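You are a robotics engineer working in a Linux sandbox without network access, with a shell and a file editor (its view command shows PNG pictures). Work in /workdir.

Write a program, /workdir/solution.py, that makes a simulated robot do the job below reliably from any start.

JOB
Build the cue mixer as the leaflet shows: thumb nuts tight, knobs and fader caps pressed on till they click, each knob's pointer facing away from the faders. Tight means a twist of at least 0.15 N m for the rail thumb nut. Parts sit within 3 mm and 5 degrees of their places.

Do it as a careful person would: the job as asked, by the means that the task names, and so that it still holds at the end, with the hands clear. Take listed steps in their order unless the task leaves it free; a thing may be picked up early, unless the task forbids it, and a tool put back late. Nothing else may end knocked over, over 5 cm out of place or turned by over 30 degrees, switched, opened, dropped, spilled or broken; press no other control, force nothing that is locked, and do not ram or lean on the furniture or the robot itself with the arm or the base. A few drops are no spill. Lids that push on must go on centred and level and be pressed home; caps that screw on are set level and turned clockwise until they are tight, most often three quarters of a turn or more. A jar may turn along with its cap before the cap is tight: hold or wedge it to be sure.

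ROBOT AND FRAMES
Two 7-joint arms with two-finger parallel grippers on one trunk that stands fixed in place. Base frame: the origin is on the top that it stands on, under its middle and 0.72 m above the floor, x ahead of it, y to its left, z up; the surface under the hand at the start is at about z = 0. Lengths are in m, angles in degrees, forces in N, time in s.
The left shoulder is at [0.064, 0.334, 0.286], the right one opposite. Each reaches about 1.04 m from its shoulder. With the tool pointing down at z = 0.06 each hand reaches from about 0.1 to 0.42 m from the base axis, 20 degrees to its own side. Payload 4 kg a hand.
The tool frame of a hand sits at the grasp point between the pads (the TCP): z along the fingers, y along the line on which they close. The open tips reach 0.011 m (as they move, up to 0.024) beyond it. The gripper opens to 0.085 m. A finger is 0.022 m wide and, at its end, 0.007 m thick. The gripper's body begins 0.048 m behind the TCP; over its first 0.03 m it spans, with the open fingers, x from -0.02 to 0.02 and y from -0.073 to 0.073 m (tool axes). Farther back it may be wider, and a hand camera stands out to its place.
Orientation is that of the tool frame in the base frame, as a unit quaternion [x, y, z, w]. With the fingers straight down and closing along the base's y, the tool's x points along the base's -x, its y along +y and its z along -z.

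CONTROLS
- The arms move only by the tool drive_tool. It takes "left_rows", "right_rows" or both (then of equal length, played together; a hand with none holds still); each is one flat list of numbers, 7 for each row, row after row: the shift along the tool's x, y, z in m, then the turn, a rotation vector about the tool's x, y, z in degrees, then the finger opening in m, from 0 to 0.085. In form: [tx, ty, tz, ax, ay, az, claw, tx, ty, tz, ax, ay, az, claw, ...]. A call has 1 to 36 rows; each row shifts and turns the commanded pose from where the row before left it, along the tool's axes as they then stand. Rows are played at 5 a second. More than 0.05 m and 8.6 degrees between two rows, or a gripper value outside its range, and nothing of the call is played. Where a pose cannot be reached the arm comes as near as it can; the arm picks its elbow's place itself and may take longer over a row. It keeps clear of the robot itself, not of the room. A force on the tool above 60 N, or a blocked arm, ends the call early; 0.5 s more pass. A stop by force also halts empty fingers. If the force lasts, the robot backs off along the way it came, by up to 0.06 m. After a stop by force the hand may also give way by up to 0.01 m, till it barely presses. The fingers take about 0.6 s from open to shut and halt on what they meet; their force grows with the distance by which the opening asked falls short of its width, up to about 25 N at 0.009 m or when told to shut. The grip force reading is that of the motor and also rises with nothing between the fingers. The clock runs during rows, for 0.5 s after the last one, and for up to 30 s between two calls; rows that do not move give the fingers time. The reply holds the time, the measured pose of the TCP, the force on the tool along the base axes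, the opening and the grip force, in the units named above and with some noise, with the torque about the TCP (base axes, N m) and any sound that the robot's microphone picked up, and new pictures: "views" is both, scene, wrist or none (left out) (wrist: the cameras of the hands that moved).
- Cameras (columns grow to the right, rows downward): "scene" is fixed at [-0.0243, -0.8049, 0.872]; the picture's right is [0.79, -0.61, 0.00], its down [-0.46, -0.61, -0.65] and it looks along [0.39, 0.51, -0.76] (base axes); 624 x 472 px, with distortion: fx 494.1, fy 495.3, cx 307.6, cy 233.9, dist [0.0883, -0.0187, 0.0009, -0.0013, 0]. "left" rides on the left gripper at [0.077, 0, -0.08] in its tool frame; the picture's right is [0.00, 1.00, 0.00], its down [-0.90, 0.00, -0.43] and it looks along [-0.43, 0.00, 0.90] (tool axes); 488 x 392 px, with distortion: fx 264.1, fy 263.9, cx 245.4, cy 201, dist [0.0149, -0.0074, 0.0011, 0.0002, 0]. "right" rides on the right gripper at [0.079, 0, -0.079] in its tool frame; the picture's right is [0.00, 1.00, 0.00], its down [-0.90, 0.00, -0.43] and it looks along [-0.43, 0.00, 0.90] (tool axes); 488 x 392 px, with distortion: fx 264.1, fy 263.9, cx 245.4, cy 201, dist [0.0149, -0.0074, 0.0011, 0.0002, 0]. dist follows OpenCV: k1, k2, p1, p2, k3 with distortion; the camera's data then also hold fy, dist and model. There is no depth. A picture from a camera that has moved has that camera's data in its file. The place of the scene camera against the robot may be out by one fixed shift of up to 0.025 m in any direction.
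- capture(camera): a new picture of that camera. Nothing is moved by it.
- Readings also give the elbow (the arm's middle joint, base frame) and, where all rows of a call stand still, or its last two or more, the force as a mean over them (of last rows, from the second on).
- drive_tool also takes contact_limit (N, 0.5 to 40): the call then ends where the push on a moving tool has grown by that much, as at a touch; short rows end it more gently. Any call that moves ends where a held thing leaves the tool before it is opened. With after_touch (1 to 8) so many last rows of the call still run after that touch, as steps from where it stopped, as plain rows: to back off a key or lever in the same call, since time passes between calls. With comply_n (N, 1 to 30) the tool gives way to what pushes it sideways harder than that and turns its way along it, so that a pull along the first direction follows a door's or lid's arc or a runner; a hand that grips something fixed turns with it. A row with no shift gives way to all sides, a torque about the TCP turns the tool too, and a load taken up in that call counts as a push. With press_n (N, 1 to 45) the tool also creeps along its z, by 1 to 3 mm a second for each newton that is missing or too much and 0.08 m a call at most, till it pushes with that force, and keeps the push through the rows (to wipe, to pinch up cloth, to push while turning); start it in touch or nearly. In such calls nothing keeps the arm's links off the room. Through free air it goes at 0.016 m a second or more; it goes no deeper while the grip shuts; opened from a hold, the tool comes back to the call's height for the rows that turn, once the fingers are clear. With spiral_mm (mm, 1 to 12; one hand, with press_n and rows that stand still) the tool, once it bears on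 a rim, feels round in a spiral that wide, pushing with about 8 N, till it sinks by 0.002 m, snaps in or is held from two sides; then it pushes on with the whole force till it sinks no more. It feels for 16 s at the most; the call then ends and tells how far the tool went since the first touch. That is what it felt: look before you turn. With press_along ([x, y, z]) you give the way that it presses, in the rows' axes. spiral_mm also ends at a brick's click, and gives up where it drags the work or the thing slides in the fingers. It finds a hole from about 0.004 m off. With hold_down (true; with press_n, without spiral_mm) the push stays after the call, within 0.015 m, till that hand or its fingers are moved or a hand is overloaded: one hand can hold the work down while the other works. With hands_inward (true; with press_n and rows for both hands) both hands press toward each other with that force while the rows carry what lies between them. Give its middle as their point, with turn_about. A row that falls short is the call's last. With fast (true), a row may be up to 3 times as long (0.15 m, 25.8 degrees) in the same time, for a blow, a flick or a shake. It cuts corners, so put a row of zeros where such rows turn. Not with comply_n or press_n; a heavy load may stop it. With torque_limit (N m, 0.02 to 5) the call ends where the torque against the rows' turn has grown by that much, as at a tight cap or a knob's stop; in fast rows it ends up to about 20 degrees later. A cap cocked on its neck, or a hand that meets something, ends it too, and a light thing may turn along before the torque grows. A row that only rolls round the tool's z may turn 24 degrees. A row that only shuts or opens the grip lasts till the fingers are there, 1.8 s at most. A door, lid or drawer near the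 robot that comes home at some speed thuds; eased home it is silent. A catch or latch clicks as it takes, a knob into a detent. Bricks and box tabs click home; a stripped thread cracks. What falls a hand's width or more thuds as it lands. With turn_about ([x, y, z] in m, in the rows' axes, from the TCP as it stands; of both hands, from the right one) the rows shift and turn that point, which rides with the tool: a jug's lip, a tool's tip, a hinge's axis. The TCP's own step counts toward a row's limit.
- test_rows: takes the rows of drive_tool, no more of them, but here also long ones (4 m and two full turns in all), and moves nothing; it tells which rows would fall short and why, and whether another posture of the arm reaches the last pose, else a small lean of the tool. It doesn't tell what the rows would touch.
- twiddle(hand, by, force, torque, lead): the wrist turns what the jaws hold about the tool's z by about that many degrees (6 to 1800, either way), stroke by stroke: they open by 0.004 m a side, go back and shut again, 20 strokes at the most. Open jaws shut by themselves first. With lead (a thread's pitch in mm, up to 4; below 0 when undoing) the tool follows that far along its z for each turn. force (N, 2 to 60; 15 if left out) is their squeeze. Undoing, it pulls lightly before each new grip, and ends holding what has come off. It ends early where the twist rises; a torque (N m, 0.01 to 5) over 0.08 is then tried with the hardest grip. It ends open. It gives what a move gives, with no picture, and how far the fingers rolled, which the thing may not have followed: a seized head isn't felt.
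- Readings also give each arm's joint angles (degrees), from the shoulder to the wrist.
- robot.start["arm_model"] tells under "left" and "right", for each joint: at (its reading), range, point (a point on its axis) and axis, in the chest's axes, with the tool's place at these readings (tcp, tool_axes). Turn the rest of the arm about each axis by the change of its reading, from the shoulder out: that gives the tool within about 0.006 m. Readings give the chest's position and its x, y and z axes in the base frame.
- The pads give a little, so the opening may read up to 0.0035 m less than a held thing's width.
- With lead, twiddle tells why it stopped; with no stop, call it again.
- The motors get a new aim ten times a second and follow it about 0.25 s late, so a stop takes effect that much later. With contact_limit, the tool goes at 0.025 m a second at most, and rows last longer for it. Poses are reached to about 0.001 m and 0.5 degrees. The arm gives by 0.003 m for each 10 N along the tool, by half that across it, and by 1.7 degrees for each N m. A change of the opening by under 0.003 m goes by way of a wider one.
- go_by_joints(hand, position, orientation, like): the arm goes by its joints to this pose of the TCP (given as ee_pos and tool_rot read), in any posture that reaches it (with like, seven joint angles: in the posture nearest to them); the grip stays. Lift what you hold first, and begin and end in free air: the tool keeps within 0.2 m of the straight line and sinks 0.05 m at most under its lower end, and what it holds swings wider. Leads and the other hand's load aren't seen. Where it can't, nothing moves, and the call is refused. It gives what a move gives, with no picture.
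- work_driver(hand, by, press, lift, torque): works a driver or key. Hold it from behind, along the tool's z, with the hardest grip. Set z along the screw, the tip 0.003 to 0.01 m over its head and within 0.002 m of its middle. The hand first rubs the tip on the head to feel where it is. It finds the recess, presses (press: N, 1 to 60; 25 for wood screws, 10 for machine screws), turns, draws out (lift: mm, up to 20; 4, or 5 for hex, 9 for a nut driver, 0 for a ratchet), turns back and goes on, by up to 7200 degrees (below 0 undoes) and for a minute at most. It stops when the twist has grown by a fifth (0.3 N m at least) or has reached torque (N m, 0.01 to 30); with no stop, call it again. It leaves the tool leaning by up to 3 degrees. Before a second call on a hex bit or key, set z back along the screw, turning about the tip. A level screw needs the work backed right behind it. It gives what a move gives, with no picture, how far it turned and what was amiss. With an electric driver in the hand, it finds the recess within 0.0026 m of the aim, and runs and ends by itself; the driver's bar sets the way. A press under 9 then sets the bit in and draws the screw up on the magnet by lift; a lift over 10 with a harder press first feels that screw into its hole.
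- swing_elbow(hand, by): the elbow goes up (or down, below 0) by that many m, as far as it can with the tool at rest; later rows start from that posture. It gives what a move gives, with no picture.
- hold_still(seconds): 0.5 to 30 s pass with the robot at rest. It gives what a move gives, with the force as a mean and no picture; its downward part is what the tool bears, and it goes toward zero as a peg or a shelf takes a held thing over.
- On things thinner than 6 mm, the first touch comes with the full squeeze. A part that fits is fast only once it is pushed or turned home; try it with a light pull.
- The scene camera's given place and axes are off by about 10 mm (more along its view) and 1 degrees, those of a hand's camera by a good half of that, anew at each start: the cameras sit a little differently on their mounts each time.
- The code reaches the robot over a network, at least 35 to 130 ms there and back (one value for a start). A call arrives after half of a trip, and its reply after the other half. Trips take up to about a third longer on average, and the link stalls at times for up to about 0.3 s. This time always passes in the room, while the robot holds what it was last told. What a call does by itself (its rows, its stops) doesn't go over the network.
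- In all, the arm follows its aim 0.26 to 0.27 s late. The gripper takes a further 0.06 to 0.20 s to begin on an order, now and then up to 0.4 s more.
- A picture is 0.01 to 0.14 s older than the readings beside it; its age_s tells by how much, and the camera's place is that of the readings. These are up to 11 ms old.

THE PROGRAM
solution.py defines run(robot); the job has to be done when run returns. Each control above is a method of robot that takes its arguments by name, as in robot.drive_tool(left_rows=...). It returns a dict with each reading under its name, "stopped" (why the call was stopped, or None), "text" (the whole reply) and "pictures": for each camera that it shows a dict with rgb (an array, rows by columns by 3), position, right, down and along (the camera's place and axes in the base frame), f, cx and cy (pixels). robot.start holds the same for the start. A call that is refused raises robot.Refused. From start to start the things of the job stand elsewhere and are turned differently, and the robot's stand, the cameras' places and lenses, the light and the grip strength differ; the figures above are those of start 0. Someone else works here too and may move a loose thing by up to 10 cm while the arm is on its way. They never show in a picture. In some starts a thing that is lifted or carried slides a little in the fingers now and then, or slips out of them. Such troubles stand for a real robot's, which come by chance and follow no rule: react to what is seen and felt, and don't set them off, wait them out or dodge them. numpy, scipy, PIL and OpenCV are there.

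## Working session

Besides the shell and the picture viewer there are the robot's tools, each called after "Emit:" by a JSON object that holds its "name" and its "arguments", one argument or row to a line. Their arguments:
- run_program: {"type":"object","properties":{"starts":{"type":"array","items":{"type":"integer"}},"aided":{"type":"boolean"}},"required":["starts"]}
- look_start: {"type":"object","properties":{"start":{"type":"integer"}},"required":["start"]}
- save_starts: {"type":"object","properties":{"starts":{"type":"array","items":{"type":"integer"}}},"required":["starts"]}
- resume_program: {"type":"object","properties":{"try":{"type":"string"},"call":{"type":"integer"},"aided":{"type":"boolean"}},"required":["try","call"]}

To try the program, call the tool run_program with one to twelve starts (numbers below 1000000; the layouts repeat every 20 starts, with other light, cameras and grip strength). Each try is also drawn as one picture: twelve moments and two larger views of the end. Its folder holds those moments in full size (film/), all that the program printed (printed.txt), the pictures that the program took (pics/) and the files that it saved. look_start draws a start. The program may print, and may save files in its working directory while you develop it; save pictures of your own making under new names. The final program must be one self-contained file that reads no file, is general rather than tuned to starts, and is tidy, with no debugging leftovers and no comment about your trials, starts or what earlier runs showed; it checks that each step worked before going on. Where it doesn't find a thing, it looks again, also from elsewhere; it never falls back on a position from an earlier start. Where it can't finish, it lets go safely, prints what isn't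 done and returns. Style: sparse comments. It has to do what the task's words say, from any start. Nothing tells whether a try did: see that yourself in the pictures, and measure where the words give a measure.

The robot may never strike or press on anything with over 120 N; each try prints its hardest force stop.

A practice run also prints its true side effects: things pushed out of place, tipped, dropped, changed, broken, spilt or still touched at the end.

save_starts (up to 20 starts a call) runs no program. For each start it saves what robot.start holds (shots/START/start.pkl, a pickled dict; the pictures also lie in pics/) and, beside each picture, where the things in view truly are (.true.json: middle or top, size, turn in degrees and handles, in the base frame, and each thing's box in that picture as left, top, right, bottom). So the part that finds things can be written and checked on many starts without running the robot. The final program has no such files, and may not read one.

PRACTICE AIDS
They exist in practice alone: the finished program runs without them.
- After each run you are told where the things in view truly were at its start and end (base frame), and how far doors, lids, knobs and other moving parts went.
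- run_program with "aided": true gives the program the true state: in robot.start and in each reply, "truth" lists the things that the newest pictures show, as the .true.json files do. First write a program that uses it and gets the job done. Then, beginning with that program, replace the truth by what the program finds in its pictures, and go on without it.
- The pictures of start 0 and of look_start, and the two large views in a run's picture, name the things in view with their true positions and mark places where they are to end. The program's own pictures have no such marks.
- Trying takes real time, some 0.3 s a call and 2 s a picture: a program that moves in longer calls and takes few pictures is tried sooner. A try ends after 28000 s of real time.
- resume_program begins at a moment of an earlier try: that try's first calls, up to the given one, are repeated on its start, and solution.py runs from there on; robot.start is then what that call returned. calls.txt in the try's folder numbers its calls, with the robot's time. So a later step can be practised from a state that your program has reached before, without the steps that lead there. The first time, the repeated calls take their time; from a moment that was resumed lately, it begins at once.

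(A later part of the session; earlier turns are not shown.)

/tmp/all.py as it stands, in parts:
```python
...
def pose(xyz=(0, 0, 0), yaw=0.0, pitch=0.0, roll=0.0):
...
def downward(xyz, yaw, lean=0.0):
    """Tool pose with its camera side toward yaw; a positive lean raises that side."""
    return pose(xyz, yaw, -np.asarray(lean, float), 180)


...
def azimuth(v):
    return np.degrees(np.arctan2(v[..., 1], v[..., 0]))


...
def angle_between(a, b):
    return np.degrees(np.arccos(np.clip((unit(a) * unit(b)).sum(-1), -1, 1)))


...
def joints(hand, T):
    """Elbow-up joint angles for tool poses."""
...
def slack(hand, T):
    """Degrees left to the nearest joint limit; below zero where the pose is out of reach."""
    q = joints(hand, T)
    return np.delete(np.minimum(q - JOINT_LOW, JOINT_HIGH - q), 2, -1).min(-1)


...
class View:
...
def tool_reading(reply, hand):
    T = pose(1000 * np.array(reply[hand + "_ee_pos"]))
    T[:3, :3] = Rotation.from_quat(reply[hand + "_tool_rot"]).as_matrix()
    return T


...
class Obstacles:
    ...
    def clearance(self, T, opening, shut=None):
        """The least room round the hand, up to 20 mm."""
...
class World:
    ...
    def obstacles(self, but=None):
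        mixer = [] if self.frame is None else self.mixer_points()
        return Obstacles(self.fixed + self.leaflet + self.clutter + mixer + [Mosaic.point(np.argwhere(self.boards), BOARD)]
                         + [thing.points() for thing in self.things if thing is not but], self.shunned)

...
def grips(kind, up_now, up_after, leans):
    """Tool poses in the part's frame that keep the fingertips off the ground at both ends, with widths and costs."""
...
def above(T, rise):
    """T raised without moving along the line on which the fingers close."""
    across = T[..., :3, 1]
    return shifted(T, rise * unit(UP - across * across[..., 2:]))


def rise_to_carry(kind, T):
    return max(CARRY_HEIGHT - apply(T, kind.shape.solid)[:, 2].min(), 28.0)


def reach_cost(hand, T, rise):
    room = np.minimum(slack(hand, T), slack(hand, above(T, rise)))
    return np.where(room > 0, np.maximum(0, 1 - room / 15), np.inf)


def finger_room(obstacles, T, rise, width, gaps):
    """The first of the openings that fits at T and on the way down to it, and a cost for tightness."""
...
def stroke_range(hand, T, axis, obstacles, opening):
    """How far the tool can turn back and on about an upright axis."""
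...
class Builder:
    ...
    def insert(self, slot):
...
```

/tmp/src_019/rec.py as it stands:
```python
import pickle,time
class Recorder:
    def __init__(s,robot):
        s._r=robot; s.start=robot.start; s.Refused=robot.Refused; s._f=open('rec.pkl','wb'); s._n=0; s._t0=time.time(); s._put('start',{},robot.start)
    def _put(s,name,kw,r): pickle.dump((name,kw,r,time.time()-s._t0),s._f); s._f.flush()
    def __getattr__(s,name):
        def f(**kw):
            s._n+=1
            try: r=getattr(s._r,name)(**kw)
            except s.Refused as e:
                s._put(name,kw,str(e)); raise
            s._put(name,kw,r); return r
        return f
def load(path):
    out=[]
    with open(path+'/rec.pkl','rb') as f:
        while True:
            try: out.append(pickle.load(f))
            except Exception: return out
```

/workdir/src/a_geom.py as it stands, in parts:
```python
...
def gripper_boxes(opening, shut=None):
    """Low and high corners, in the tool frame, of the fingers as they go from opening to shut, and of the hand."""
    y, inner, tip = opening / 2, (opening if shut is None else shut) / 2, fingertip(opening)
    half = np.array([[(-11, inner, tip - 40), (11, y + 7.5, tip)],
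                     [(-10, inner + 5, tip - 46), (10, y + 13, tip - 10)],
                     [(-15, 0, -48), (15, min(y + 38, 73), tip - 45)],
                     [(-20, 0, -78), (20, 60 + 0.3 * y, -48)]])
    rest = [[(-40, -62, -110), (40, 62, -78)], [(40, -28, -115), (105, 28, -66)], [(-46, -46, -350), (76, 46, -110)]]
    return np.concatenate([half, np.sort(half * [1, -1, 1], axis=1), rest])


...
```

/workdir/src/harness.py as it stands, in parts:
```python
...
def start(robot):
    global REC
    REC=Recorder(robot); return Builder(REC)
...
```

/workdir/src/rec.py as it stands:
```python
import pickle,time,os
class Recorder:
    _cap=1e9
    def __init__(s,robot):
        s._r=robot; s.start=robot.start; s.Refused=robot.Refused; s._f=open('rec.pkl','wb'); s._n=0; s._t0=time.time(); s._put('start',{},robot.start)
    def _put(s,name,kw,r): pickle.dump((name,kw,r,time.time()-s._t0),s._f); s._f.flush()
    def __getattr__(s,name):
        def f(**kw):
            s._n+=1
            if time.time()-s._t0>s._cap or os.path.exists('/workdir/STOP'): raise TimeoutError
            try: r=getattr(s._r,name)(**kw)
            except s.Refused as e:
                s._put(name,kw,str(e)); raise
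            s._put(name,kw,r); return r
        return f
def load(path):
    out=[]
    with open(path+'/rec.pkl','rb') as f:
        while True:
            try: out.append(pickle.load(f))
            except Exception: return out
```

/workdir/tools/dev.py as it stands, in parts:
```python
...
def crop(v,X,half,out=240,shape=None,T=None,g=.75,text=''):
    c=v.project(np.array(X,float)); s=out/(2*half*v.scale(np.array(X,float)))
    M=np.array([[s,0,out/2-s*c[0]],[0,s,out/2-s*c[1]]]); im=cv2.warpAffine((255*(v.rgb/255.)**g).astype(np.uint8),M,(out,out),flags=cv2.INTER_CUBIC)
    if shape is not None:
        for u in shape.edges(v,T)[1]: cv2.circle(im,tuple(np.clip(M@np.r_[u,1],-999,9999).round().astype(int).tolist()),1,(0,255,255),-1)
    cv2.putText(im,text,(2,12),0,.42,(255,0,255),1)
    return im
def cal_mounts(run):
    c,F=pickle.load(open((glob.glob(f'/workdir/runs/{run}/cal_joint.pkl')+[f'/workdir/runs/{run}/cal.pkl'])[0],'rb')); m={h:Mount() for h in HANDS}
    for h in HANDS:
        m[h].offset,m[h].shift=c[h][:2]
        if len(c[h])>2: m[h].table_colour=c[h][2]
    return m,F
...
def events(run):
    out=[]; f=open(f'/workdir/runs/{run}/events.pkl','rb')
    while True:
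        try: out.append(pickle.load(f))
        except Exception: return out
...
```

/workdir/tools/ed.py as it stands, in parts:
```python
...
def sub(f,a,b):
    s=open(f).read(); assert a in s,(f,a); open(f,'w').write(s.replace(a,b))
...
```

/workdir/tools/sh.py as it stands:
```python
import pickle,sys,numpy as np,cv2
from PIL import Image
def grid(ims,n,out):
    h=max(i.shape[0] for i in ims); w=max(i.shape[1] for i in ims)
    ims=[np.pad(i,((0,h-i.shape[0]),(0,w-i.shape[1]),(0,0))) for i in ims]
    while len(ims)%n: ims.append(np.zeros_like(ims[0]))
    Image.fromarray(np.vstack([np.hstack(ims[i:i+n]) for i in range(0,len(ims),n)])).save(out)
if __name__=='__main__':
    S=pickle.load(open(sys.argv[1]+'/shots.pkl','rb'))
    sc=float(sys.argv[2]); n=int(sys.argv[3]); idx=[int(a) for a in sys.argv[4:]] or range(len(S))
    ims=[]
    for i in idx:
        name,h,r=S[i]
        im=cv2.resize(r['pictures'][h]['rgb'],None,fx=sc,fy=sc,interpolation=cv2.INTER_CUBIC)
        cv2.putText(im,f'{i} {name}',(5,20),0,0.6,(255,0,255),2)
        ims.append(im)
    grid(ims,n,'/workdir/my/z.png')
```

```bash
cd /workdir; cat tools/dev.py; cat tools/ed.py; cat tools/trace.py; cat tools/lay.py; ls; ls runs 2>/dev/null | tail -20; df -h . | tail -1
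```

```text
import sys,glob,time,pickle; sys.path.insert(0,'/workdir/src'); sys.path.insert(0,'/workdir/tools')
import rec
from sh import grid as mont
for f in sorted(glob.glob('/workdir/src/[a-z]_*.py')): exec(compile(open(f).read(),f,'exec'))
np.set_printoptions(precision=2,suppress=True,linewidth=200)
def views_of(run,mounts=None):
    R=rec.load('/workdir/runs/'+run); mounts=mounts or {h:Mount() for h in HANDS}; vs=[]; truth={}
    for i,(n,kw,r,t) in enumerate(R):
        if isinstance(r,str): continue
        for x in r.get('truth',[]): truth[(x['name'],tuple(x['centre']))]=x
        for h in r['pictures']:
            if i and h!='scene': v=View(h,r,mounts[h]); v.i=i; v.truth=r.get('truth'); vs.append(v)
    return vs,mounts,list(truth.values())
def old_views(run,mounts):
    vs=[]
    for i,(n,h,d) in enumerate(pickle.load(open(f'/workdir/runs/{run}/shots.pkl','rb'))): v=View(h,d,mounts[h]); v.i=i; v.name=n; vs.append(v)
    return vs
def crop(v,X,half,out=240,shape=None,T=None,g=.75,text=''):
    c=v.project(np.array(X,float)); s=out/(2*half*v.scale(np.array(X,float)))
    M=np.array([[s,0,out/2-s*c[0]],[0,s,out/2-s*c[1]]]); im=cv2.warpAffine((255*(v.rgb/255.)**g).astype(np.uint8),M,(out,out),flags=cv2.INTER_CUBIC)
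    if shape is not None:
        for u in shape.edges(v,T)[1]: cv2.circle(im,tuple(np.clip(M@np.r_[u,1],-999,9999).round().astype(int).tolist()),1,(0,255,255),-1)
    cv2.putText(im,text,(2,12),0,.42,(255,0,255),1)
    return im
def cal_mounts(run):
    c,F=pickle.load(open((glob.glob(f'/workdir/runs/{run}/cal_joint.pkl')+[f'/workdir/runs/{run}/cal.pkl'])[0],'rb')); m={h:Mount() for h in HANDS}
    for h in HANDS:
        m[h].offset,m[h].shift=c[h][:2]
        if len(c[h])>2: m[h].table_colour=c[h][2]
    return m,F
COL=dict(red=(220,0,0),blue=(0,60,255),black=(0,0,0),orange=(255,120,0),brass=(170,140,0),cream=(255,230,150),green=(0,170,0),yellow=(255,230,0),grey=(120,120,140),steel=(0,200,200))
TC={'vocal strip':'cream','guitar strip':'green','drum strip':'yellow','master strip':'grey','clamp rail':'steel','rail thumb nut':'brass'}
def tcol(n): return TC.get(n) or dict(vocal='red',guitar='blue',drum='black',master='orange',mixer='')[n.split()[0]]
def draw_world(W):
    im=np.full(Mosaic.SIZE+(3,),255,np.uint8); im[W.top]=(230,200,230); im[W.table]=(215,225,215); im[Mosaic.cell(W.obstacles().points)]=(150,150,150); im[W.boards]=(220,190,150)
    for t in W.things: im[Mosaic.cell(t.points())]=COL[t.colour]
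    return cv2.resize(im[::-1,::-1],None,fx=1.7,fy=1.7,interpolation=cv2.INTER_NEAREST)
def check_stock(W,tr):
    from collections import Counter
    c=Counter(t.colour for t in W.things); want=dict(red=3,blue=3,black=3,orange=1,brass=4,cream=1,green=1,yellow=1,grey=1,steel=2)
    out=[f'{k}:{c[k]}/{n}' for k,n in want.items() if c[k]!=n]
    for x in tr:
        if 'frame' in x['name']: continue
        P=np.array(x['centre'])*1000; L=[t for t in W.things if t.colour==tcol(x['name'])]
        if not L: continue
        t=min(L,key=lambda t:norm(t.middle-P)); e=t.middle-P
        dy=wrap(azimuth(t.T[:3,0])-x['yaw']) if t.kind is STRIP else 0
        if norm(e)>(3 if t.kind else 9) or abs(dy)>3: out.append(f"{x['name']} off {e.round()} dyaw {dy:.0f} tilt {angle_between(t.T[:3,2],UP):.0f}/{x['tilt']}")
    return out

def insp(run):
    m,F=cal_mounts(run); vs,m,tr=views_of(run,m); out=[]
    for k,c,T,a,b,cert in pickle.load(open(f'/workdir/runs/{run}/insp.pkl','rb')):
        V=[v for v in vs if a<v.i<=b]; L=[x for x in tr if 'frame' not in x['name'] and tcol(x['name'])==c and norm(np.array(x['centre'])*1000-T[:3,3])<25]
        out.append(dict(kind=k,colour=c,T=T,views=V,truth=L[0] if L else None,run=run,a=a))
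    return out,vs,F,tr
KN={k.name:k for k in (STRIP,RAIL,NUT,KNOB,CAP)}
def events(run):
    out=[]; f=open(f'/workdir/runs/{run}/events.pkl','rb')
    while True:
        try: out.append(pickle.load(f))
        except Exception: return out
def holds(run):
    """pick events that led to an insert, with the views after closing and at hover"""
    m,F=cal_mounts(run); vs,m,tr=views_of(run,m); E=events(run); out=[]
    for a,b in zip(E,E[1:]):
        if a['tag']=='pick' and b['tag']=='insert':
            v0=[v for v in vs if a['n']<v.i<=b['n']]; v1=[v for v in vs if b['n']<v.i<=b['n']+4 and v.opening>8 and norm(v.tool[:2,3]-a['target'][:2,3])<30]
            if v0 and v1: out.append(dict(a,v0=v0[-1],v1=v1[0],frame=b['frame'],slot=b['slot'],run=run))
    return out
def dataset(path):
    D=pickle.load(open(path,'rb'))
    for d in D:
        V=[]
        for x in d['views']:
            v=View.__new__(View); v.__dict__.update(x); v.mount=Mount(); v.mount.__dict__.update(x['mount']); v.clear=np.unpackbits(v.clear)[:v.rgb[...,0].size].reshape(v.rgb.shape[:2]); V.append(v)
        d['views']=V
    return D
def world_of(path):
    d,M,*_=pickle.load(open(path,'rb')); W=World()
    for s,(T,done) in zip(W.slots,d.pop('slots')): s.T,s.done=T,done
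    for t in d.pop('things'):
        th=Thing(None,None,None); th.__dict__.update(t,kind=KN.get(t['kind'])); W.things.append(th)
    W.__dict__.update(d); return W
def states(run): return sorted((int(f.split('state')[-1][:-4]),f) for f in glob.glob(f'/workdir/runs/{run}/state*.pkl'))
A,B,C,D,E,F=['/workdir/src/'+n+'.py' for n in 'a_geom b_vision c_world d_plan e_arms f_job'.split()]
def sub(f,a,b):
    s=open(f).read(); assert a in s,(f,a); open(f,'w').write(s.replace(a,b))
def between(f,a,b,new):
    s=open(f).read(); i=s.index(a); j=s.index(b,i) if b else len(s); open(f,'w').write(s[:i]+new+s[j:])
import sys; sys.path.insert(0,'/workdir/tools')
from dev import *
import re
for a in sys.argv[1:]:
    run,_,idx=a.partition(':'); R=rec.load('/workdir/runs/'+run); print('==',run)
    for i in [j for x in idx.split(',') for j in range(int(x.split('-')[0]),int(x.split('-')[-1])+1)]:
        n,kw,r,t=R[i]; h=kw.get('hand') or ('left' if 'left_rows' in kw else 'right')
        if isinstance(r,str): print(i,n[:5],'REFUSED',r[:60],(np.array(kw.get('position',0))*1000).round(),np.round(kw.get('like',0))); continue
        T=tool_reading(r,h); o=' '.join(f'{k[:4]}={v}' for k,v in kw.items() if k in ('contact_limit','torque_limit','press_n','spiral_mm','by'))
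        rows=np.array(kw.get(h+'_rows',np.zeros(7))).reshape(-1,7); heard=re.findall('heard: (.*)',r['text']); f=lambda v,d=1:','.join(f'{x:.{d}f}' for x in v)
        print(i,n[0]+h[0],f"{r['time_s']:.1f}",f(T[:3,3]),f"yaw{azimuth(T[:3,1]):.0f} o{r[h+'_opening']*1000:.1f} g{r[h+'_grasp_force']:.0f} F",f(r.get(h+'_mean force',r[h+'_wrist_force'])),'Tz',r[h+'_torque'][2],f"q3={r[h+'_joint angles'][2]:.0f}",o,*heard,(r['stopped'] or '').split(';')[0].replace('stopped in ','').replace(f' ({h} hand)','')[:70],'PIC'*len(r['pictures']))
import json,glob,numpy as np,cv2,sys
sys.path.insert(0,'/workdir/tools')
from sh import grid
ims=[]
SH=np.array([[.06,.33],[.06,-.33]])
for s in range(20):
    T={}
    for f in glob.glob(f'shots/{s}/pics/*.true.json'):
        for t in json.load(open(f))['things']: T[(t['name'],tuple(t['centre']))]=t
    im=np.full((250,480,3),255,np.uint8); P=lambda p:(int(240-p[1]*250),int(215-p[0]*250))
    for sh in SH:
        for r in (.05,.225,.728): cv2.circle(im,P(sh),int(r*250),(190,190,190),1)
    for t in T.values():
        a=np.radians(t['yaw']); R=np.array([[np.cos(a),-np.sin(a)],[np.sin(a),np.cos(a)]]); c=np.array(t['centre'][:2])
        pts=[P(c+R@(np.array(k)*t['size'][:2])/2) for k in ((1,1),(1,-1),(-1,-1),(-1,1))]
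        cv2.polylines(im,[np.array(pts)],True,(255,0,0) if t['tilt']>3 else (0,0,0),1)
        if 'frame' in t['name']:
            st=[c+R@[i*.104,j*.082] for i in (-1,1) for j in (-1,1)]
            d=np.array([[np.linalg.norm(p-sh) for sh in SH] for p in st])
            m=np.minimum(d-.226,.728-d)
            print(s,c,t['yaw'],'margin per stud',(m.max(1)*1000).round(),'per arm',(m.min(0)*1000).round(),[(x['name'],x['tilt']) for x in T.values() if x['tilt']>10])
    cv2.putText(im,str(s),(5,20),0,.6,(0,0,255),2); ims.append(im)
grid(ims,4,'my/z.png')
data
my
pics
runs
shots
solution.py
src
start0
tools
017_start41
017_start42
017_start43
017_start44
018_start43
019_start41
019_start42
019_start43
019_start44
020_start45
020_start46
020_start47
020_start48
020_start49
020_start50
020_start51
020_start52
021_start51
022_start51
023_start51
/dev/vda        252G  4.7G   77G   6% /
```

```bash
cd /workdir; cat /tmp/p1.py; cat solution.py | head -70
```

```text
import sys; sys.path.insert(0,'/workdir/tools')
from dev import *
from collections import Counter
rng=np.random.default_rng(int(sys.argv[1])); res=Counter(); N=int(sys.argv[2])
def chain(W,th,slot):
    goal=W.frame@slot.T; hc=dict(left=0,right=0); out=[]
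    for i in range(6):
        if angle_between(th.T[:3,2],UP)<10 and plan_fitting(th.kind,W.obstacles(th),th.T,goal,hc): return out,True
        mv=Regrasp(W,th,goal,hc).plan()
        if not mv: return out,False
        out.append((mv.hand[0]+"*"*(not mv.square),int(180-angle_between((th.T@mv.grip)[:3,2],UP)),int(180-angle_between((mv.target@mv.grip)[:3,2],UP)),mv.target[:2,3].round().tolist(),int(angle_between(mv.target[:3,2],UP)))); th.T=mv.target
    return out,False
for n in range(N):
    run='019_start4%d'%rng.integers(1,4); kind=[NUT,KNOB,KNOB,CAP][rng.integers(4)]
    for _,f in states(run):
        W=world_of(f); slot=[s for s in W.slots if not s.done][0]
        if slot.kind is kind: break
    room=W.free_room(); 
    while True:
        a=W.things[rng.integers(len(W.things))].middle; u=rng.random(); at=(u*a+(1-u)*W.frame[:3,3]+rng.normal(0,60,3))*[1,1,0]
        onb=W.boards[Mosaic.cell(at)]
        tl=[0,90,90,180][rng.integers(4)]; 
        if kind is NUT and tl==90 and rng.random()<.6: tl=180
        T=pose(at,rng.uniform(0,360),tl)@pose(yaw=rng.uniform(0,360) if kind.round else 90*rng.integers(4))
        T=shifted(T,(BOARD*onb-apply(T,kind.shape.solid)[:,2].min())*UP)
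        if W.table[Mosaic.cell(at)] and not W.on_mixer(at) and W.obstacles().distance(apply(T,kind.shape.solid))>3.5 and (onb or room[Mosaic.cell(at)]>9) and at[0]<730: break
    th=Thing(kind,slot.colour,T); W.things.append(th); t=time.time(); out,ok=chain(W,th,slot)
    res[kind.name,tl,ok,len(out)]+=1
    if not ok or len(out)>tl/90+1 or time.time()-t>15: print(run[-2:],kind.name,tl,at[:2].round(),'room',room[Mosaic.cell(at)].round(),W.obstacles(th).distance(T[None,:3,3]).__round__(),ok,out,'%.0fs'%(time.time()-t),flush=True)
print(*[f"{k[0][-4:]}{k[1]}{k[2]}{k[3]}:{v}" for k,v in sorted(res.items())])
import sys; sys.path.insert(0,'/workdir/src')
import harness,re
from harness import *
def run(robot):
    b=start(robot); A=b.arms; h=A.hand=min(HANDS,key=lambda h:A.aim[h][2,3]); A.claw[h]=16.7
    axis=np.array([418.8,362.0,57]); home=downward((*axis[:2],78.5),azimuth(A.tool[:3,0])); A.aim[h]=home
    def nut():
        L=[x for x in A.reply.get('truth',[]) if 'nut' in x['name'] and norm(np.array(x['centre'])*1000-axis)<10]; return L[0]['yaw'] if L else None
    def go(by,step,tag='',**k):
        A.play(list(turned(A.aim[h],axis,np.sign(by)*np.arange(step,abs(by)+.01,step))),views='wrist',**k)
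        log(tag,by,step,k.get('torque_limit',''),'g%.0f o%.1f z%.1f'%(A.reply[h+'_grasp_force'],A.opening,A.tool[2,3]),f"tool {azimuth(A.tool[:3,1]):.0f} nut {nut()} Tz {A.reply[h+'_torque'][2]} Fz {A.reply[h+'_wrist_force'][2]}",(A.reply['stopped'] or '')[11:18],*re.findall('heard: (.*)',A.reply['text']))
    go(120,8); home=turned(home,axis,120)
    def at(T,claw=0):
        A.fingers(32); A.drive(T,4); A.fingers(claw)
    def loosen():
        at(turned(home,axis,60)); 
        for i in range(6):
            A.play(list(turned(A.aim[h],axis,[-8,-16])),views='wrist')
            if -142<nut()<0: break
    at(home); go(72,4,'plain')
    for tag,T in (('deep',shifted(home,-3.2*UP)),('shallow',shifted(home,7*UP)),('aside9',home@pose((9,0,0))),('aside11',home@pose((11.5,0,0))),('lean',shifted(home@pose(22*UP)@pose(pitch=20)@pose(-22*UP),1.5*UP)),('roll',shifted(home@pose(20*UP)@pose(roll=8)@pose(-20*UP),1*UP))):
        loosen(); at(T); go(72,4,tag)
    for op,f in ((12,25),(12,45)):
        loosen(); at(shifted(home,13*UP),op); A.drive(shifted(home,8*UP),1,contact_limit=4); A.press(f,5)
        go(40,4,'top%d'%f,press_n=f); go(24,2,'top%d'%f,press_n=f,torque_limit=.1); A.drive(shifted(A.aim[h],6*UP),3)
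    print(open('log.txt').read())
```

```bash
cd /workdir; python3 tools/lay.py; python3 - <<'E'
import pickle
s=pickle.load(open('/workdir/shots/0/start.pkl','rb'))
for h in ('left','right'):
    m=s['arm_model'][h]
    print(h,type(m)); print(m)
E
```

```text
0 [ 0.533 -0.091] -79.0 margin per stud [233. 114. 204. 135.] per arm [-38.  86.] []
1 [ 0.352 -0.207] -42.0 margin per stud [176. 240.  89. 213.] per arm [-10. -19.] [('rail thumb nut', 51)]
2 [ 0.31  -0.336] 0.0 margin per stud [-34. 126. 139. 136.] per arm [-100.  -61.] [('drum knob', 90)]
3 [ 0.212 -0.022] -5.0 margin per stud [201. 177. 220. 237.] per arm [41. 13.] [('rail thumb nut', 46)]
4 [0.31  0.312] -87.0 margin per stud [-31. 113. 167. 131.] per arm [-44. -90.] [('rail thumb nut', 90)]
5 [0.243 0.317] 79.0 margin per stud [145. 161.  67. -46.] per arm [-97. -58.] []
6 [0.43 0.33] 178.0 margin per stud [245. 249.  56.  90.] per arm [  49. -151.] []
7 [0.319 0.318] -91.0 margin per stud [-24. 129. 155. 133.] per arm [-24. -97.] []
8 [0.266 0.316] -1.0 margin per stud [153.  -9.  98.  92.] per arm [-101.  -62.] [('vocal knob', 90)]
9 [ 0.418 -0.285] 177.0 margin per stud [246. 234. 140.  26.] per arm [-110.   26.] [('drum strip', 22)]
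10 [ 0.35  -0.215] -129.0 margin per stud [223. 217. 132.  63.] per arm [ -8. -44.] [('drum knob', 90)]
11 [0.304 0.296] -112.0 margin per stud [  1. 134. 153. 155.] per arm [-63. -53.] []
12 [0.328 0.3  ] -90.0 margin per stud [-26. 132. 170. 149.] per arm [-26. -85.] []
13 [ 0.307 -0.227] 52.0 margin per stud [ 23. 128. 173. 237.] per arm [ -5. -88.] [('rail thumb nut', 20), ('rail thumb nut', 90)]
14 [ 0.316 -0.262] 67.0 margin per stud [ 71.  58. 169. 214.] per arm [-48. -86.] []
15 [ 0.264 -0.089] -15.0 margin per stud [250. 143. 131. 238.] per arm [111. -20.] []
16 [ 0.268 -0.239] -86.0 margin per stud [242. 189.  37.  71.] per arm [ -2. -91.] [('master strip', 82)]
17 [0.577 0.312] -89.0 margin per stud [215. 124. 228. 115.] per arm [ 115. -229.] []
18 [0.46  0.342] -4.0 margin per stud [ 71.  92. 224. 211.] per arm [  71. -176.] [('guitar knob', 90)]
19 [ 0.217 -0.135] 179.0 margin per stud [240. 121. 159. 180.] per arm [ 121. -100.] [('rail thumb nut', 19), ('guitar knob', 90)]
left <class 'dict'>
{'at': [47.43, 37.38, 4.07, 43.3, -2.5, 99.37, 135.41], 'range': [[-175.0, 175.0], [-126.0, 126.0], [-175.0, 175.0], [2.0, 145.0], [-175.0, 175.0], [-117.0, 117.0], [-175.0, 175.0]], 'point': [[0.06, 0.33, -0.1283], [0.064, 0.3336, 0.0], [0.1551, 0.2439, 0.1672], [0.237, 0.1453, 0.3341], [0.379, -0.0037, 0.3678], [0.4533, -0.0772, 0.385], [0.4532, -0.0773, 0.2176]], 'axis': [[0.0, 0.0, -1.0], [0.7364, 0.6765, 0.0], [0.4108, -0.4471, 0.7946], [0.6964, 0.7164, 0.0431], [0.7025, -0.6928, 0.1629], [0.7021, 0.7121, 0.0], [0.0001, 0.0, -1.0]], 'slides': [False, False, False, False, False, False, False], 'tcp': [0.4532, -0.0773, 0.0755], 'tool_axes': [[-1.0, 0.0001, -0.0001], [0.0001, 1.0, 0.0], [0.0001, 0.0, -1.0]]}
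right <class 'dict'>
{'at': [17.51, 15.93, 47.32, 95.2, -12.1, 74.17, -147.96], 'range': [[-175.0, 175.0], [-126.0, 126.0], [-175.0, 175.0], [2.0, 145.0], [-175.0, 175.0], [-117.0, 117.0], [-175.0, 175.0]], 'point': [[0.06, -0.33, -0.1283], [0.0616, -0.3351, 0.0], [0.1186, -0.3238, 0.2023], [0.1767, -0.301, 0.4033], [0.3497, -0.4019, 0.3453], [0.4362, -0.4558, 0.3164], [0.4363, -0.4557, 0.1489]], 'axis': [[0.0, 0.0, 1.0], [-0.3008, 0.9537, 0.0], [-0.2618, -0.0826, -0.9616], [0.4703, 0.8592, -0.2018], [-0.8156, 0.5104, 0.2725], [0.5305, 0.8477, 0.0], [-0.0003, 0.0002, 1.0]], 'slides': [False, False, False, False, False, False, False], 'tcp': [0.4363, -0.4557, 0.0069], 'tool_axes': [[-1.0, -0.0001, -0.0003], [-0.0001, 1.0, -0.0002], [0.0003, -0.0002, -1.0]]}
```

View /workdir/my/z.png

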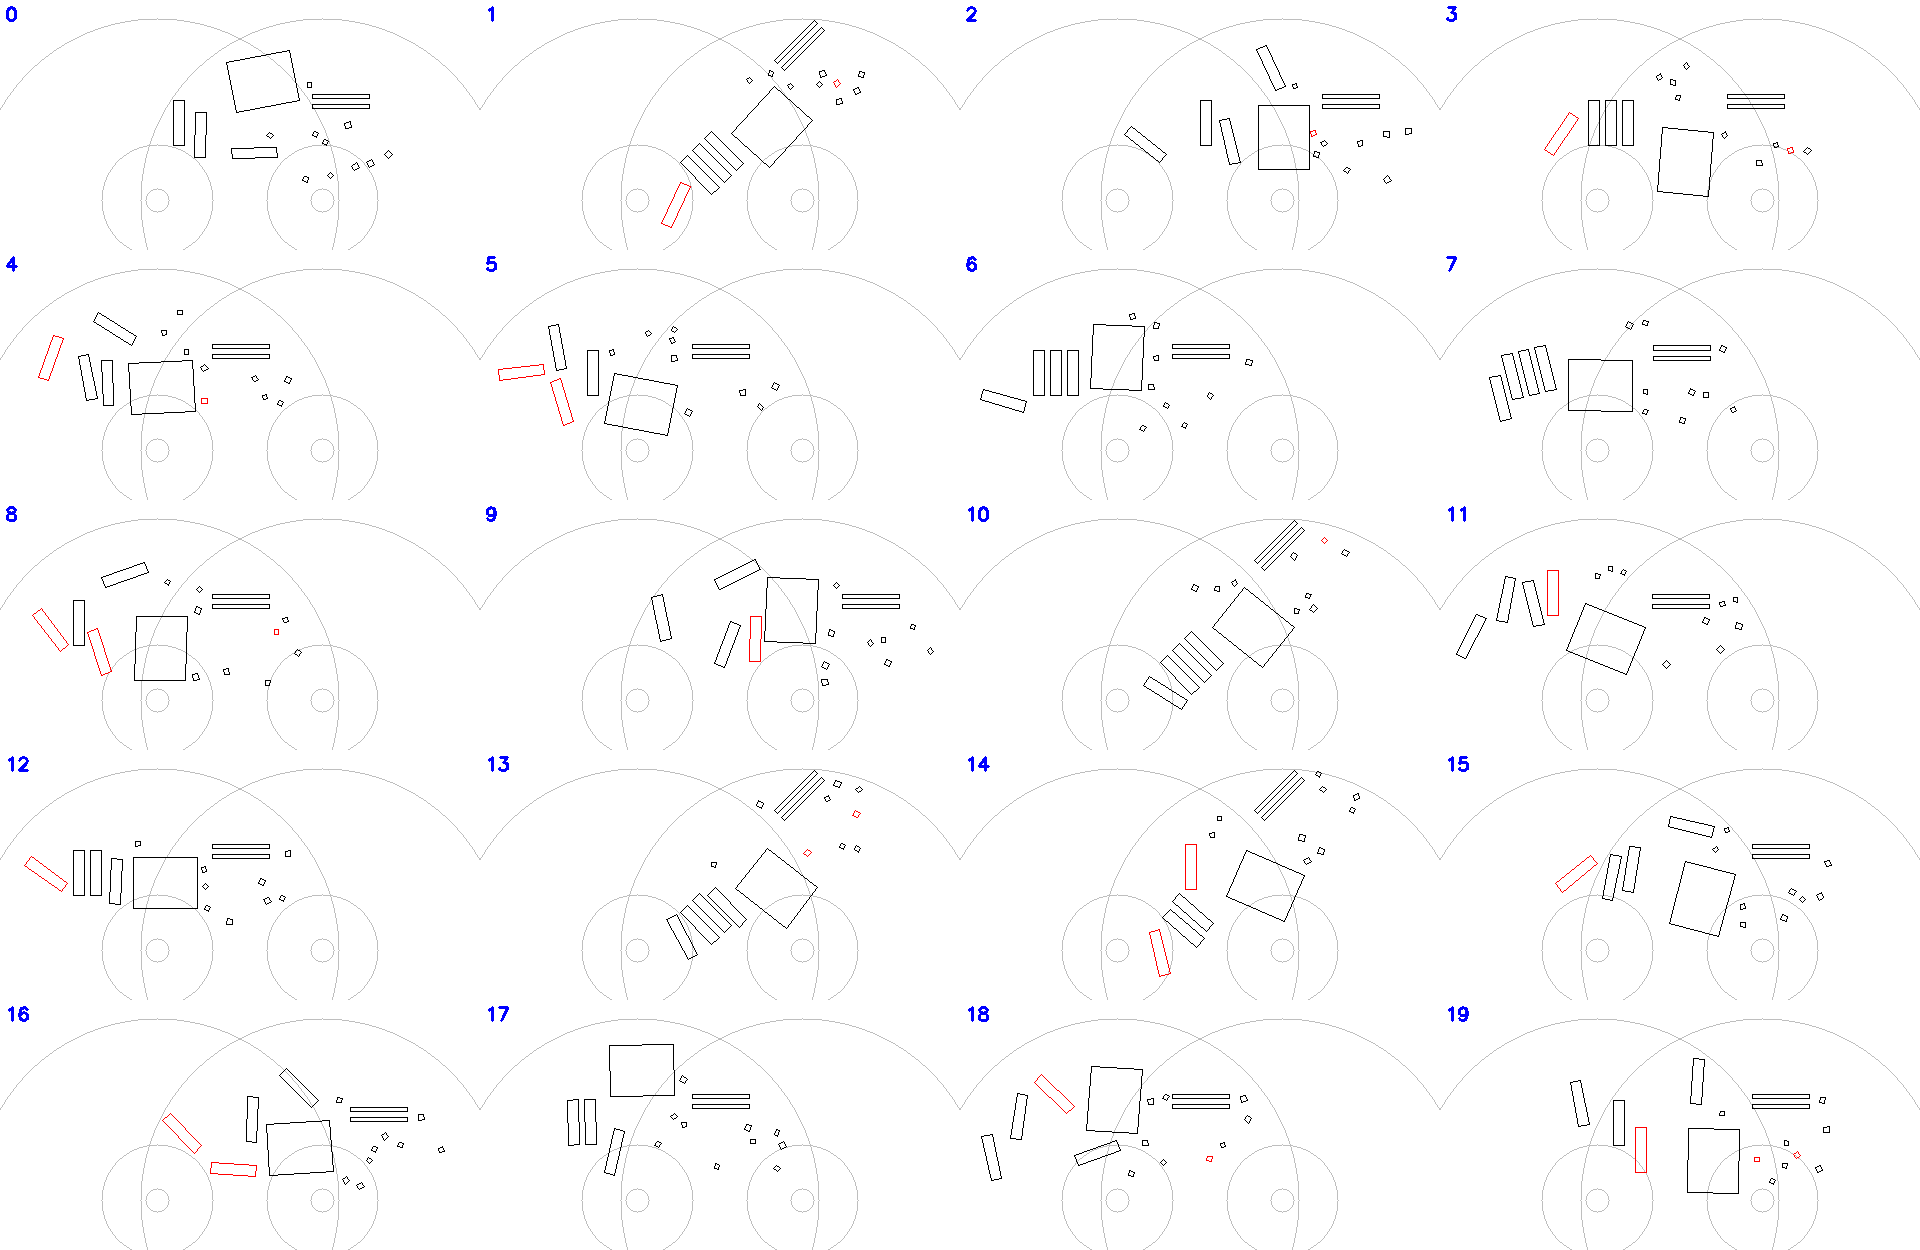

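```bash
cd /workdir; cat > /tmp/s1.py <<'E'
import sys,json; sys.path.insert(0,'/workdir/tools')
from dev import *
def frames():
    for s in range(20):
        for f in glob.glob(f'shots/{s}/pics/*.true.json'):
            L=[t for t in json.load(open(f))['things'] if 'frame' in t['name']]
            if L: yield s,pose([1000*L[0]['centre'][0],1000*L[0]['centre'][1],0],L[0]['yaw']); break
if __name__=='__main__':
  for s,F in frames():
    W=World(); W.frame=F
    for slot in W.slots:
        kind=slot.kind; goal=F@slot.T; ob=W.obstacles(); res=[]
        for lean in (0,8,15,22,30,38):
            G,width,cost=grips(kind,UP,UP,[-lean,lean] if lean else [0])
            for hand in HANDS:
                n=0; best=0; reach=0
                for target in goal@pose(yaw=kind.spins[:1 if kind is NUT else 2]):
                    rise=rise_to_carry(kind,target)
                    for i in (np.flatnonzero(np.isfinite(reach_cost(hand,target@G,rise))) if len(G) else []):
                        reach+=1
                        if finger_room(ob,target@G[i],rise,width[i],(8,4.5))[0]:
                            n+=1
                            if kind is NUT and lean: a,b=stroke_range(hand,target@G[i],goal[:3,3],ob,30); best=max(best,b-a)
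                            if not lean and n>3: break
                if reach: res.append(f'{hand[0]}{lean}:{n}/{reach}'+(f'({best})' if best else ''))
                if n and not lean: res=None; break
            if res is None: break
        if res is not None: print(s,slot,goal[:2,3].round(),*res)
        slot.done=True
E
python3 /tmp/s1.py
```

```text
2 brass thumb nut at (-104, -82) [ 206. -418.] l8:3/12(30) l15:21/42(54) r15:18/18(84) l22:21/48(66) r22:27/27(132) l30:30/57(66) r30:33/33(162) l38:30/60(60) r38:39/39(186)
2 red fader cap at (-66, -47) [ 244. -383.] l8:6/6 l15:6/18 r15:6/6 l22:12/24 r22:12/12 l30:12/24 r30:12/12 l38:6/24 r38:6/12
2 blue fader cap at (-22, -47) [ 288. -383.] l8:6/6 r8:18/18 l15:12/12 r15:18/18 l22:12/24 r22:18/18 l30:12/24 r30:18/18 l38:8/24 r38:8/18
4 brass thumb nut at (-104, -82) [223. 412.] r8:9/13(54) l15:28/28(108) r15:24/45(66) l22:30/30(144) r22:27/51(72) l30:36/36(174) r30:27/51(78) l38:39/39(192) r38:27/51(66)
4 red fader cap at (-66, -47) [260. 375.] l8:6/6 r8:16/20 l15:6/6 r15:12/24 l22:14/14 r22:12/24 l30:12/12 r30:12/24 l38:6/18 r38:6/24
5 grey strip at (66, 0) [256. 382.] l8:3/3 r8:3/3 l15:9/9 r15:3/3 l22:6/6 r22:3/3 l30:6/6 r30:3/3 l38:6/6 r38:3/6
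5 steel rail at (0, 82) [163. 333.] r0:0/6 r8:0/12 r15:0/6 r22:0/6 r30:0/4 r38:0/2
5 brass thumb nut at (104, 82) [182. 435.] l15:12/12(48) r15:12/36(36) l22:24/24(120) r22:18/42(48) l30:30/30(156) r30:18/51(54) l38:36/36(180) r38:18/45(54)
5 blue knob at (-22, 57) [183. 306.] r0:0/63 r8:13/126 r15:19/111 l22:8/8 r22:20/99 l30:24/27 r30:24/87 l38:19/33 r38:28/59
7 brass thumb nut at (-104, -82) [239. 423.] l8:25/25(84) l15:40/40(144) r15:18/36(54) l22:39/39(162) r22:24/42(66) l30:39/39(180) r30:27/51(72) l38:39/39(198) r38:27/51(60)
7 red fader cap at (-66, -47) [273. 385.] l8:6/6 r8:6/6 l15:18/18 r15:6/6 l22:18/18 r22:12/24 l30:12/12 r30:12/24 l38:6/18 r38:6/24
8 steel rail at (0, 82) [267. 398.] l8:6/6 l15:6/6 l22:6/6 l30:4/4 l38:2/2
8 brass thumb nut at (-104, 82) [163. 400.] r8:0/42 r15:0/54 l22:9/9(42) r22:0/54 l30:24/24(120) r30:6/54(30) l38:33/33(156) r38:12/48(36)
8 blue knob at (-22, 57) [245. 373.] r8:32/57 l15:14/33 r15:30/60 l22:13/33 r22:33/63 l30:17/37 r30:35/63 l38:18/39 r38:35/63
8 black knob at (22, 57) [289. 373.] l8:38/60 r8:32/45 l15:42/60 r15:34/54 l22:36/54 r22:41/63 l30:24/42 r30:43/63 l38:17/45 r38:38/63
11 brass thumb nut at (-104, -82) [267. 423.] l8:51/51(156) l15:63/63(180) r15:24/30(90) l22:57/57(186) r22:24/42(72) l30:39/39(198) r30:24/42(78) l38:45/45(210) r38:30/54(54)
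11 red fader cap at (-66, -47) [285. 375.] l8:24/24 r8:6/6 l15:18/18 r15:6/6 l22:12/12 r22:6/6 l30:12/12 r30:6/6 l38:6/12 r38:6/12
12 brass thumb nut at (-104, -82) [246. 404.] l8:24/24(78) r8:18/21(78) l15:42/42(138) r15:27/45(78) l22:45/45(162) r22:27/51(78) l30:36/36(186) r30:27/51(84) l38:42/42(198) r38:27/51(66)
12 red fader cap at (-66, -47) [281. 366.] l8:6/6 r8:18/18 l15:18/18 r15:18/24 l22:18/18 r22:12/24 l30:18/18 r30:12/24 l38:6/18 r38:6/24
19 brass thumb nut at (104, 82) [ 112. -215.] l0:0/66 l8:9/129(48) l15:12/126(72) l22:15/99(84) r22:11/11(42) l30:26/88(96) r30:18/21(90) l38:45/54(84) r38:23/26(108)
```

```bash
cd /workdir; grep -n -i "rail\|steel" runs/020_start45/log.txt | head; grep -n -B6 -A1 "DONE steel" runs/020_start47/log.txt | cut -c1-150; cat > /tmp/w1.py <<'E'
import sys; sys.path.insert(0,'/workdir/tools')
from dev import *
from collections import defaultdict
D=defaultdict(list)
for run in ['020_start%d'%i for i in (45,46,47,48,49,50,51,52)]:
    R=rec.load('/workdir/runs/'+run); E=events(run)
    for e in E:
        if e['tag']=='pick': kind=e['kind']; hand=e['hand']
        if e['tag']=='insert':
            for i in range(e['n']-1,e['n']+3):
                r=R[i][2]
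                if not isinstance(r,str): D[kind].append(r.get(hand+'_mean force',r[hand+'_wrist_force'])[2])
for k,v in D.items(): print(k,len(v),np.median(v),np.mean(np.clip(v,-4,2)).round(2),np.std(np.clip(v,-4,2)).round(2))
E
python3 /tmp/w1.py
```

```text
23:[147] inspect steel True rail [434.  -5.  21.] 2
26:[180]   ! make_room Setback there is no room to grip the rail
27:[180]   ! take_part Setback there is no room to grip the rail
28:[180]   ! fit Setback there is no room to grip the rail
30:[189] inspect steel True rail [434.  -5.  20.] 0
33:[222]   ! make_room Setback there is no room to grip the rail
34:[222]   ! take_part Setback there is no room to grip the rail
35:[222]   ! fit Setback there is no room to grip the rail
37:[232] inspect steel True rail [434.  -5.  20.] 0
40:[265]   ! make_room Setback there is no room to grip the rail
19-[134] push True calls 2 h 0.4
20-[136] DONE grey strip at (66, 0) 390.0 real 310
21-[142] mixer [318.78 317.31] -90.72
22-[149] inspect steel True rail [429.  -8.  21.] 0
23-[149] pick left lean 0 open 12 to [401. 316.  45.]
24-[158] push True calls 2 h -1.2
25:[160] DONE steel rail at (0, 82) 438.3 real 349
26-[167] inspect steel True rail [469.  -8.  20.] 3
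27-[167] pick right lean 0 open 12 to [237. 318.  45.]
28-[176] push True calls 2 h -0.7
29:[178] DONE steel rail at (0, -82) 489.5 real 387
30-[184] mixer [318.83 317.31] -90.77
strip 128 -1.63 -1.66 0.46
rail 56 -0.845 -0.84 0.52
thumb nut 96 -0.305 -0.24 0.45
knob 128 -0.025 -0.01 0.46
fader cap 84 -0.060000000000000005 -0.06 0.44
```

```bash
cd /workdir; python3 - <<'E'
exec(open('tools/ed.py').read())
sub(A,"""                     [(-20, 0, -78), (20, 60 + 0.3 * y, -48)]])
    rest = [[(-40, -62, -110), (40, 62, -78)],""","""                     [(-20, 0, -100), (20, 60 + 0.3 * y, -48)]])
    rest = [[(-40, -44, -110), (40, 44, -78)],""")
E
cat > /tmp/s2.py <<'E'
exec(open('/tmp/s1.py').read().split("if __name__")[0])
F=dict(frames())[5]; W=World(); W.frame=F
for s in W.slots[:4]: s.done=True
goal=F@W.slots[4].T; ob=W.obstacles()
for hand in HANDS:
  for spin in (0,180):
    for lean in (-38,-30,-22,-15,-8,0,8,15,22,30,38):
        G=downward((0,0,0),spin,lean)@pose((0,0,-22)); row=[]
        for u in range(-75,76,15):
            T=goal@pose((u,0,0))@G
            sl=min(slack(hand,T),slack(hand,above(T,37))); c=min(ob.clearance(above(T,r),24) for r in (18,37))
            row.append(f'{c:4.0f}' if sl>0 else '   .')
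        if set(''.join(row))-set(' .'): print(hand[0],f'{spin:3d} {lean:3d}',*row)
print(joints('left',goal@downward((0,0,0),[0,0,180,180],[30,-30,30,-30])@pose((0,0,-22))))
E
python3 /tmp/s2.py
```

```text
l   0 -38    .    .    .    .    .    .    2    8    9    2    9
l   0 -30    .    .    .    .    .    .    .    .    9    2    9
l 180 -38    9    3    .    .    .    .    .    .    .    .    .
r   0 -22  -26    .    .    .    .    .    .    .    .    .    .
r   0 -15  -26  -26  -26    .    .    .    .    .    .    .    .
r   0  -8  -26  -26  -26  -26  -25  -24    .    .    .    .    .
r   0   0  -26  -26  -26  -26  -26  -26  -25  -21  -14    .    .
r   0   8  -24  -25  -26  -26  -26  -26  -26  -26  -26  -25  -21
r   0  15  -19  -21  -24  -26  -26  -26  -26  -26  -26  -26  -26
r   0  22  -14  -16  -20  -24  -26  -26  -26  -26  -26  -26  -26
r   0  30   -5   -9  -14  -20  -22  -24  -26  -26  -26  -26  -26
r   0  38    1   -3   -5  -14  -18  -20  -24  -26  -26  -26  -26
r 180 -38    .    .    .    .    .    .    .  -22  -24    .    .
r 180 -30    9    .    .    .    .    .    .    .    .    .    .
[[  66.11   31.91    0.    156.76   46.14   23.37  167.44]
 [ -50.95   30.98    0.    149.69  -28.61   29.41    0.65]
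 [ -50.95   30.98    0.    149.69  -28.61   29.41 -179.35]
 [  66.11   31.91    0.    156.76   46.14   23.37  -12.56]]
```

```bash
cd /workdir; sed -n '/DONE steel rail at (0, -82)/,$p' runs/020_start51/log.txt | cut -c1-140 | head -50; python3 - <<'E'
import sys; sys.path.insert(0,'/workdir/tools')
from dev import *
m,F=cal_mounts('020_start45'); R=rec.load('/workdir/runs/020_start45')[:75]
vs=[View(h,r,m[h]) for n,kw,r,t in R[1:] if not isinstance(r,str) for h in r['pictures']]
mont([crop(v,F[:3,3]+30*UP,190,420) for v in vs[16:26:3]],4,'my/z.png')
E
```

```text
[188] DONE steel rail at (0, -82) 501.1 real 416
[194] mixer [303.9  295.88] -111.69
[204] inspect brass True thumb nut [ 375. -104.   17.] 0
[204] pick left lean 0 open 12 to [419. 362.  58.]
[214] push True calls 2 h 6.5
[214] screw_down
[284]   ! screw_down Setback the thumb nut did not get tight
[284]   ! insert Setback the thumb nut did not get tight
[284]   ! fit Setback the thumb nut did not get tight
[284] free_hand
[294] inspect brass True thumb nut [419. 362.  57.] 0
[294] pick left lean 0 open 12 to [419. 362.  58.]
[302] push True calls 2 h -0.7
[302] screw_down
[350]   ! screw_down Setback the thumb nut did not get tight
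[350]   ! insert Setback the thumb nut did not get tight
[350]   ! fit Setback the thumb nut did not get tight
[350] free_hand
[358] inspect brass True thumb nut [419. 362.  57.] 0
[358] pick left lean 0 open 12 to [419. 362.  58.]
[362] STUCK
[364]   ! take_part Setback the thumb nut is stuck
[364]   ! fit Setback the thumb nut is stuck
[364] free_hand
[373] inspect brass True thumb nut [ 355. -236.    8.] 0
[373] pick right lean 20 open 12 to [332. -68.  17.]
[377] set_down
[388] inspect brass True thumb nut [333. -68.  17.] 0
[388] pick right lean 20 open 12 to [308.  28.  17.]
[392] set_down
[404] inspect brass True thumb nut [308.  28.  17.] 0
[404] pick right lean 20 open 12 to [308.  52.  17.]
[408] set_down
[422] inspect brass True thumb nut [308.  51.  17.] 0
[422] pick right lean 20 open 12 to [308. -44.  17.]
[427] set_down
[438] inspect brass True thumb nut [308. -45.  17.] 0
[438] pick right lean 20 open 12 to [308.  52.  17.]
[439] Traceback (most recent call last):
  File "/workdir/src/harness.py", line 67, in full
    try: run(REC)
         ~~~^^^^^
  File "/workdir/src/f_job.py", line 426, in run
    builder.build()
    ~~~~~~~~~~~~~^^
  File "/workdir/src/f_job.py", line 404, in build
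    self.persist(self.fit, slot)
    ~~~~~~~~~~~~^^^^^^^^^^^^^^^^
  File "/workdir/src/f_job.py", line 388, in persist
    return step(*arguments)
```

View /workdir/my/z.png

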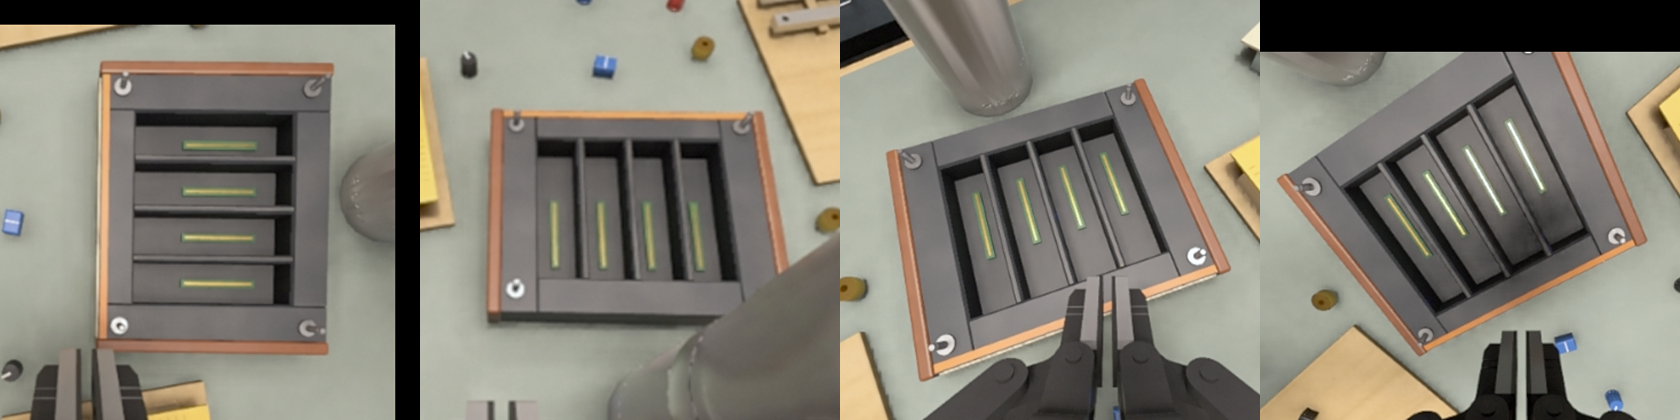

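```bash
cd /workdir; cat > tools/nuts.py <<'E'
import sys; sys.path.insert(0,'/workdir/tools')
from dev import *
import re
for run in sys.argv[1:]:
    run=run.split('/')[-1]; R=rec.load('/workdir/runs/'+run); L=open(f'/workdir/runs/{run}/log.txt').read().splitlines()
    for a,b in zip(L,L[1:]):
        if a.endswith('] screw_down'):
            i,j=[int(x[1:x.index(']')]) for x in (a,b)]; out=[]; g={}; fmax=0
            for k in range(i+1,j+1):
                n,kw,r,t=R[k]
                if isinstance(r,str): out.append('REF'); continue
                h='left' if 'left_rows' in kw else 'right'
                if h+'_rows' not in kw or isinstance(R[k-1][2],str): continue
                rows=np.array(kw[h+'_rows']).reshape(-1,7); fmax=max(fmax,norm(r[h+'_wrist_force'][:2]))
                if rows[:,5].sum()>1 and rows[:,6].max()<.021:
                    gone=(azimuth(tool_reading(R[k-1][2],h)[:3,1])-azimuth(tool_reading(r,h)[:3,1])+10)%360-10; c='F' if rows[0,6]==0 else 'L'; g[c]=round(r[h+'_grasp_force'])
                    out.append(f"{c*(c=='F')}{gone:.0f}"+('!' if 'torque' in (r['stopped'] or '') else '?' if r['stopped'] else '')+(f"({r[h+'_torque'][2]:.2f})" if 'torque_limit' not in kw else '')); lean=180-angle_between(tool_reading(r,h)[:3,2],UP)
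                out+=re.findall('heard: (.*)',r['text'])
            print(run[9:],i,h[0],f"lean{lean:.0f} g{list(g.values())} F{fmax:.0f} {R[j-1][2]['time_s']-R[i][2]['time_s']:.0f}s",*out[-9:],f'n={len(out)}')
E
python3 tools/nuts.py runs/020*
```

```text
46 210 l lean0 g[16, 28] F4 104s 318 318 318 318 117! F50 5! F48! F1! n=12
46 252 l lean0 g[17, 29] F5 128s 47! F49 5! F24! F44! F2(0.22) F3(0.20) F3(0.17) F3(0.14) n=18
46 303 l lean0 g[17, 29] F6 84s 312 312 312 312 313 312 202! F9! F0! n=10
46 342 l lean0 g[17, 28] F6 88s 312 312 312 312 313 312 148! F23! F2! n=10
47 201 l lean0 g[18, 24] F4 99s 312 312 312 312 132! F50 8! F43! F2! n=12
47 245 l lean8 g[18, 24] F15 250s 66 66 19! F31! F8! F2(0.19) F3(0.10) F3(0.15) F3(0.09) n=41
47 344 l lean0 g[14, 24] F4 238s 18! F50 2! F50 9! F43 3! F17! F1! n=33
47 478 r lean0 g[21, 22] F4 127s 318 318 112! F50 5! F51 1! F48! F46! n=14
47 528 r lean0 g[23, 24] F3 56s F50 1! F49 39 1! F50 19! F19! F1! n=10
49 211 r lean22 g[14] F5 78s 174 287 55 287 56 287 56 REF n=8
49 244 r lean0 g[16, 30] F3 71s 11! F50 5! F21! F1! F3(0.23) F3(0.20) F3(0.18) F3(0.17) n=14
49 329 l lean0 g[15, 29] F2 98s 312 312 312 312 312 312 142! F6! F1! n=10
49 369 r lean0 g[14, 29] F5 80s 312 313 313 312 312 312 192! F9! F1! n=10
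49 406 r lean0 g[16, 29] F5 88s 313 312 313 313 122! F50 3! F3! F1! n=12
50 231 r lean0 g[27, 40] F4 84s 312 313 313 312 312 312 133! F22! F2! n=10
50 268 r lean0 g[24, 42] F3 80s 312 312 148! F3! F1! F2(0.31) F3(0.29) F3(0.33) F3(0.24) n=14
50 310 r lean0 g[28, 41] F3 80s 313 312 312 312 312 312 129! F9! F1! n=10
50 348 l lean0 g[23, 40] F4 98s 210 210 210 210 211 211 41! F14! F1! n=14
51 214 l lean0 g[12, 25] F5 257s 19! F50 262 26! F50 63! F50 124 312 n=35
51 302 l lean0 g[13, 25] F4 156s F49 20! F50 262 7! F50 256 12! F50 n=24
52 195 l lean0 g[20, 41] F3 78s 312 312 312 312 312 312 130! F1! F1! n=10
52 233 l lean8 g[20, 42] F13 253s 54 54 27! F9! F4! F2(0.31) F3(0.23) F3(0.17) F3(0.13) n=48
52 345 l lean1 g[20, 40] F4 82s 312 312 312 313 312 312 150! F23! F1! n=10
52 383 r lean0 g[20, 40] F3 89s 312 312 312 312 312 312 143! F16! F0! n=10
```

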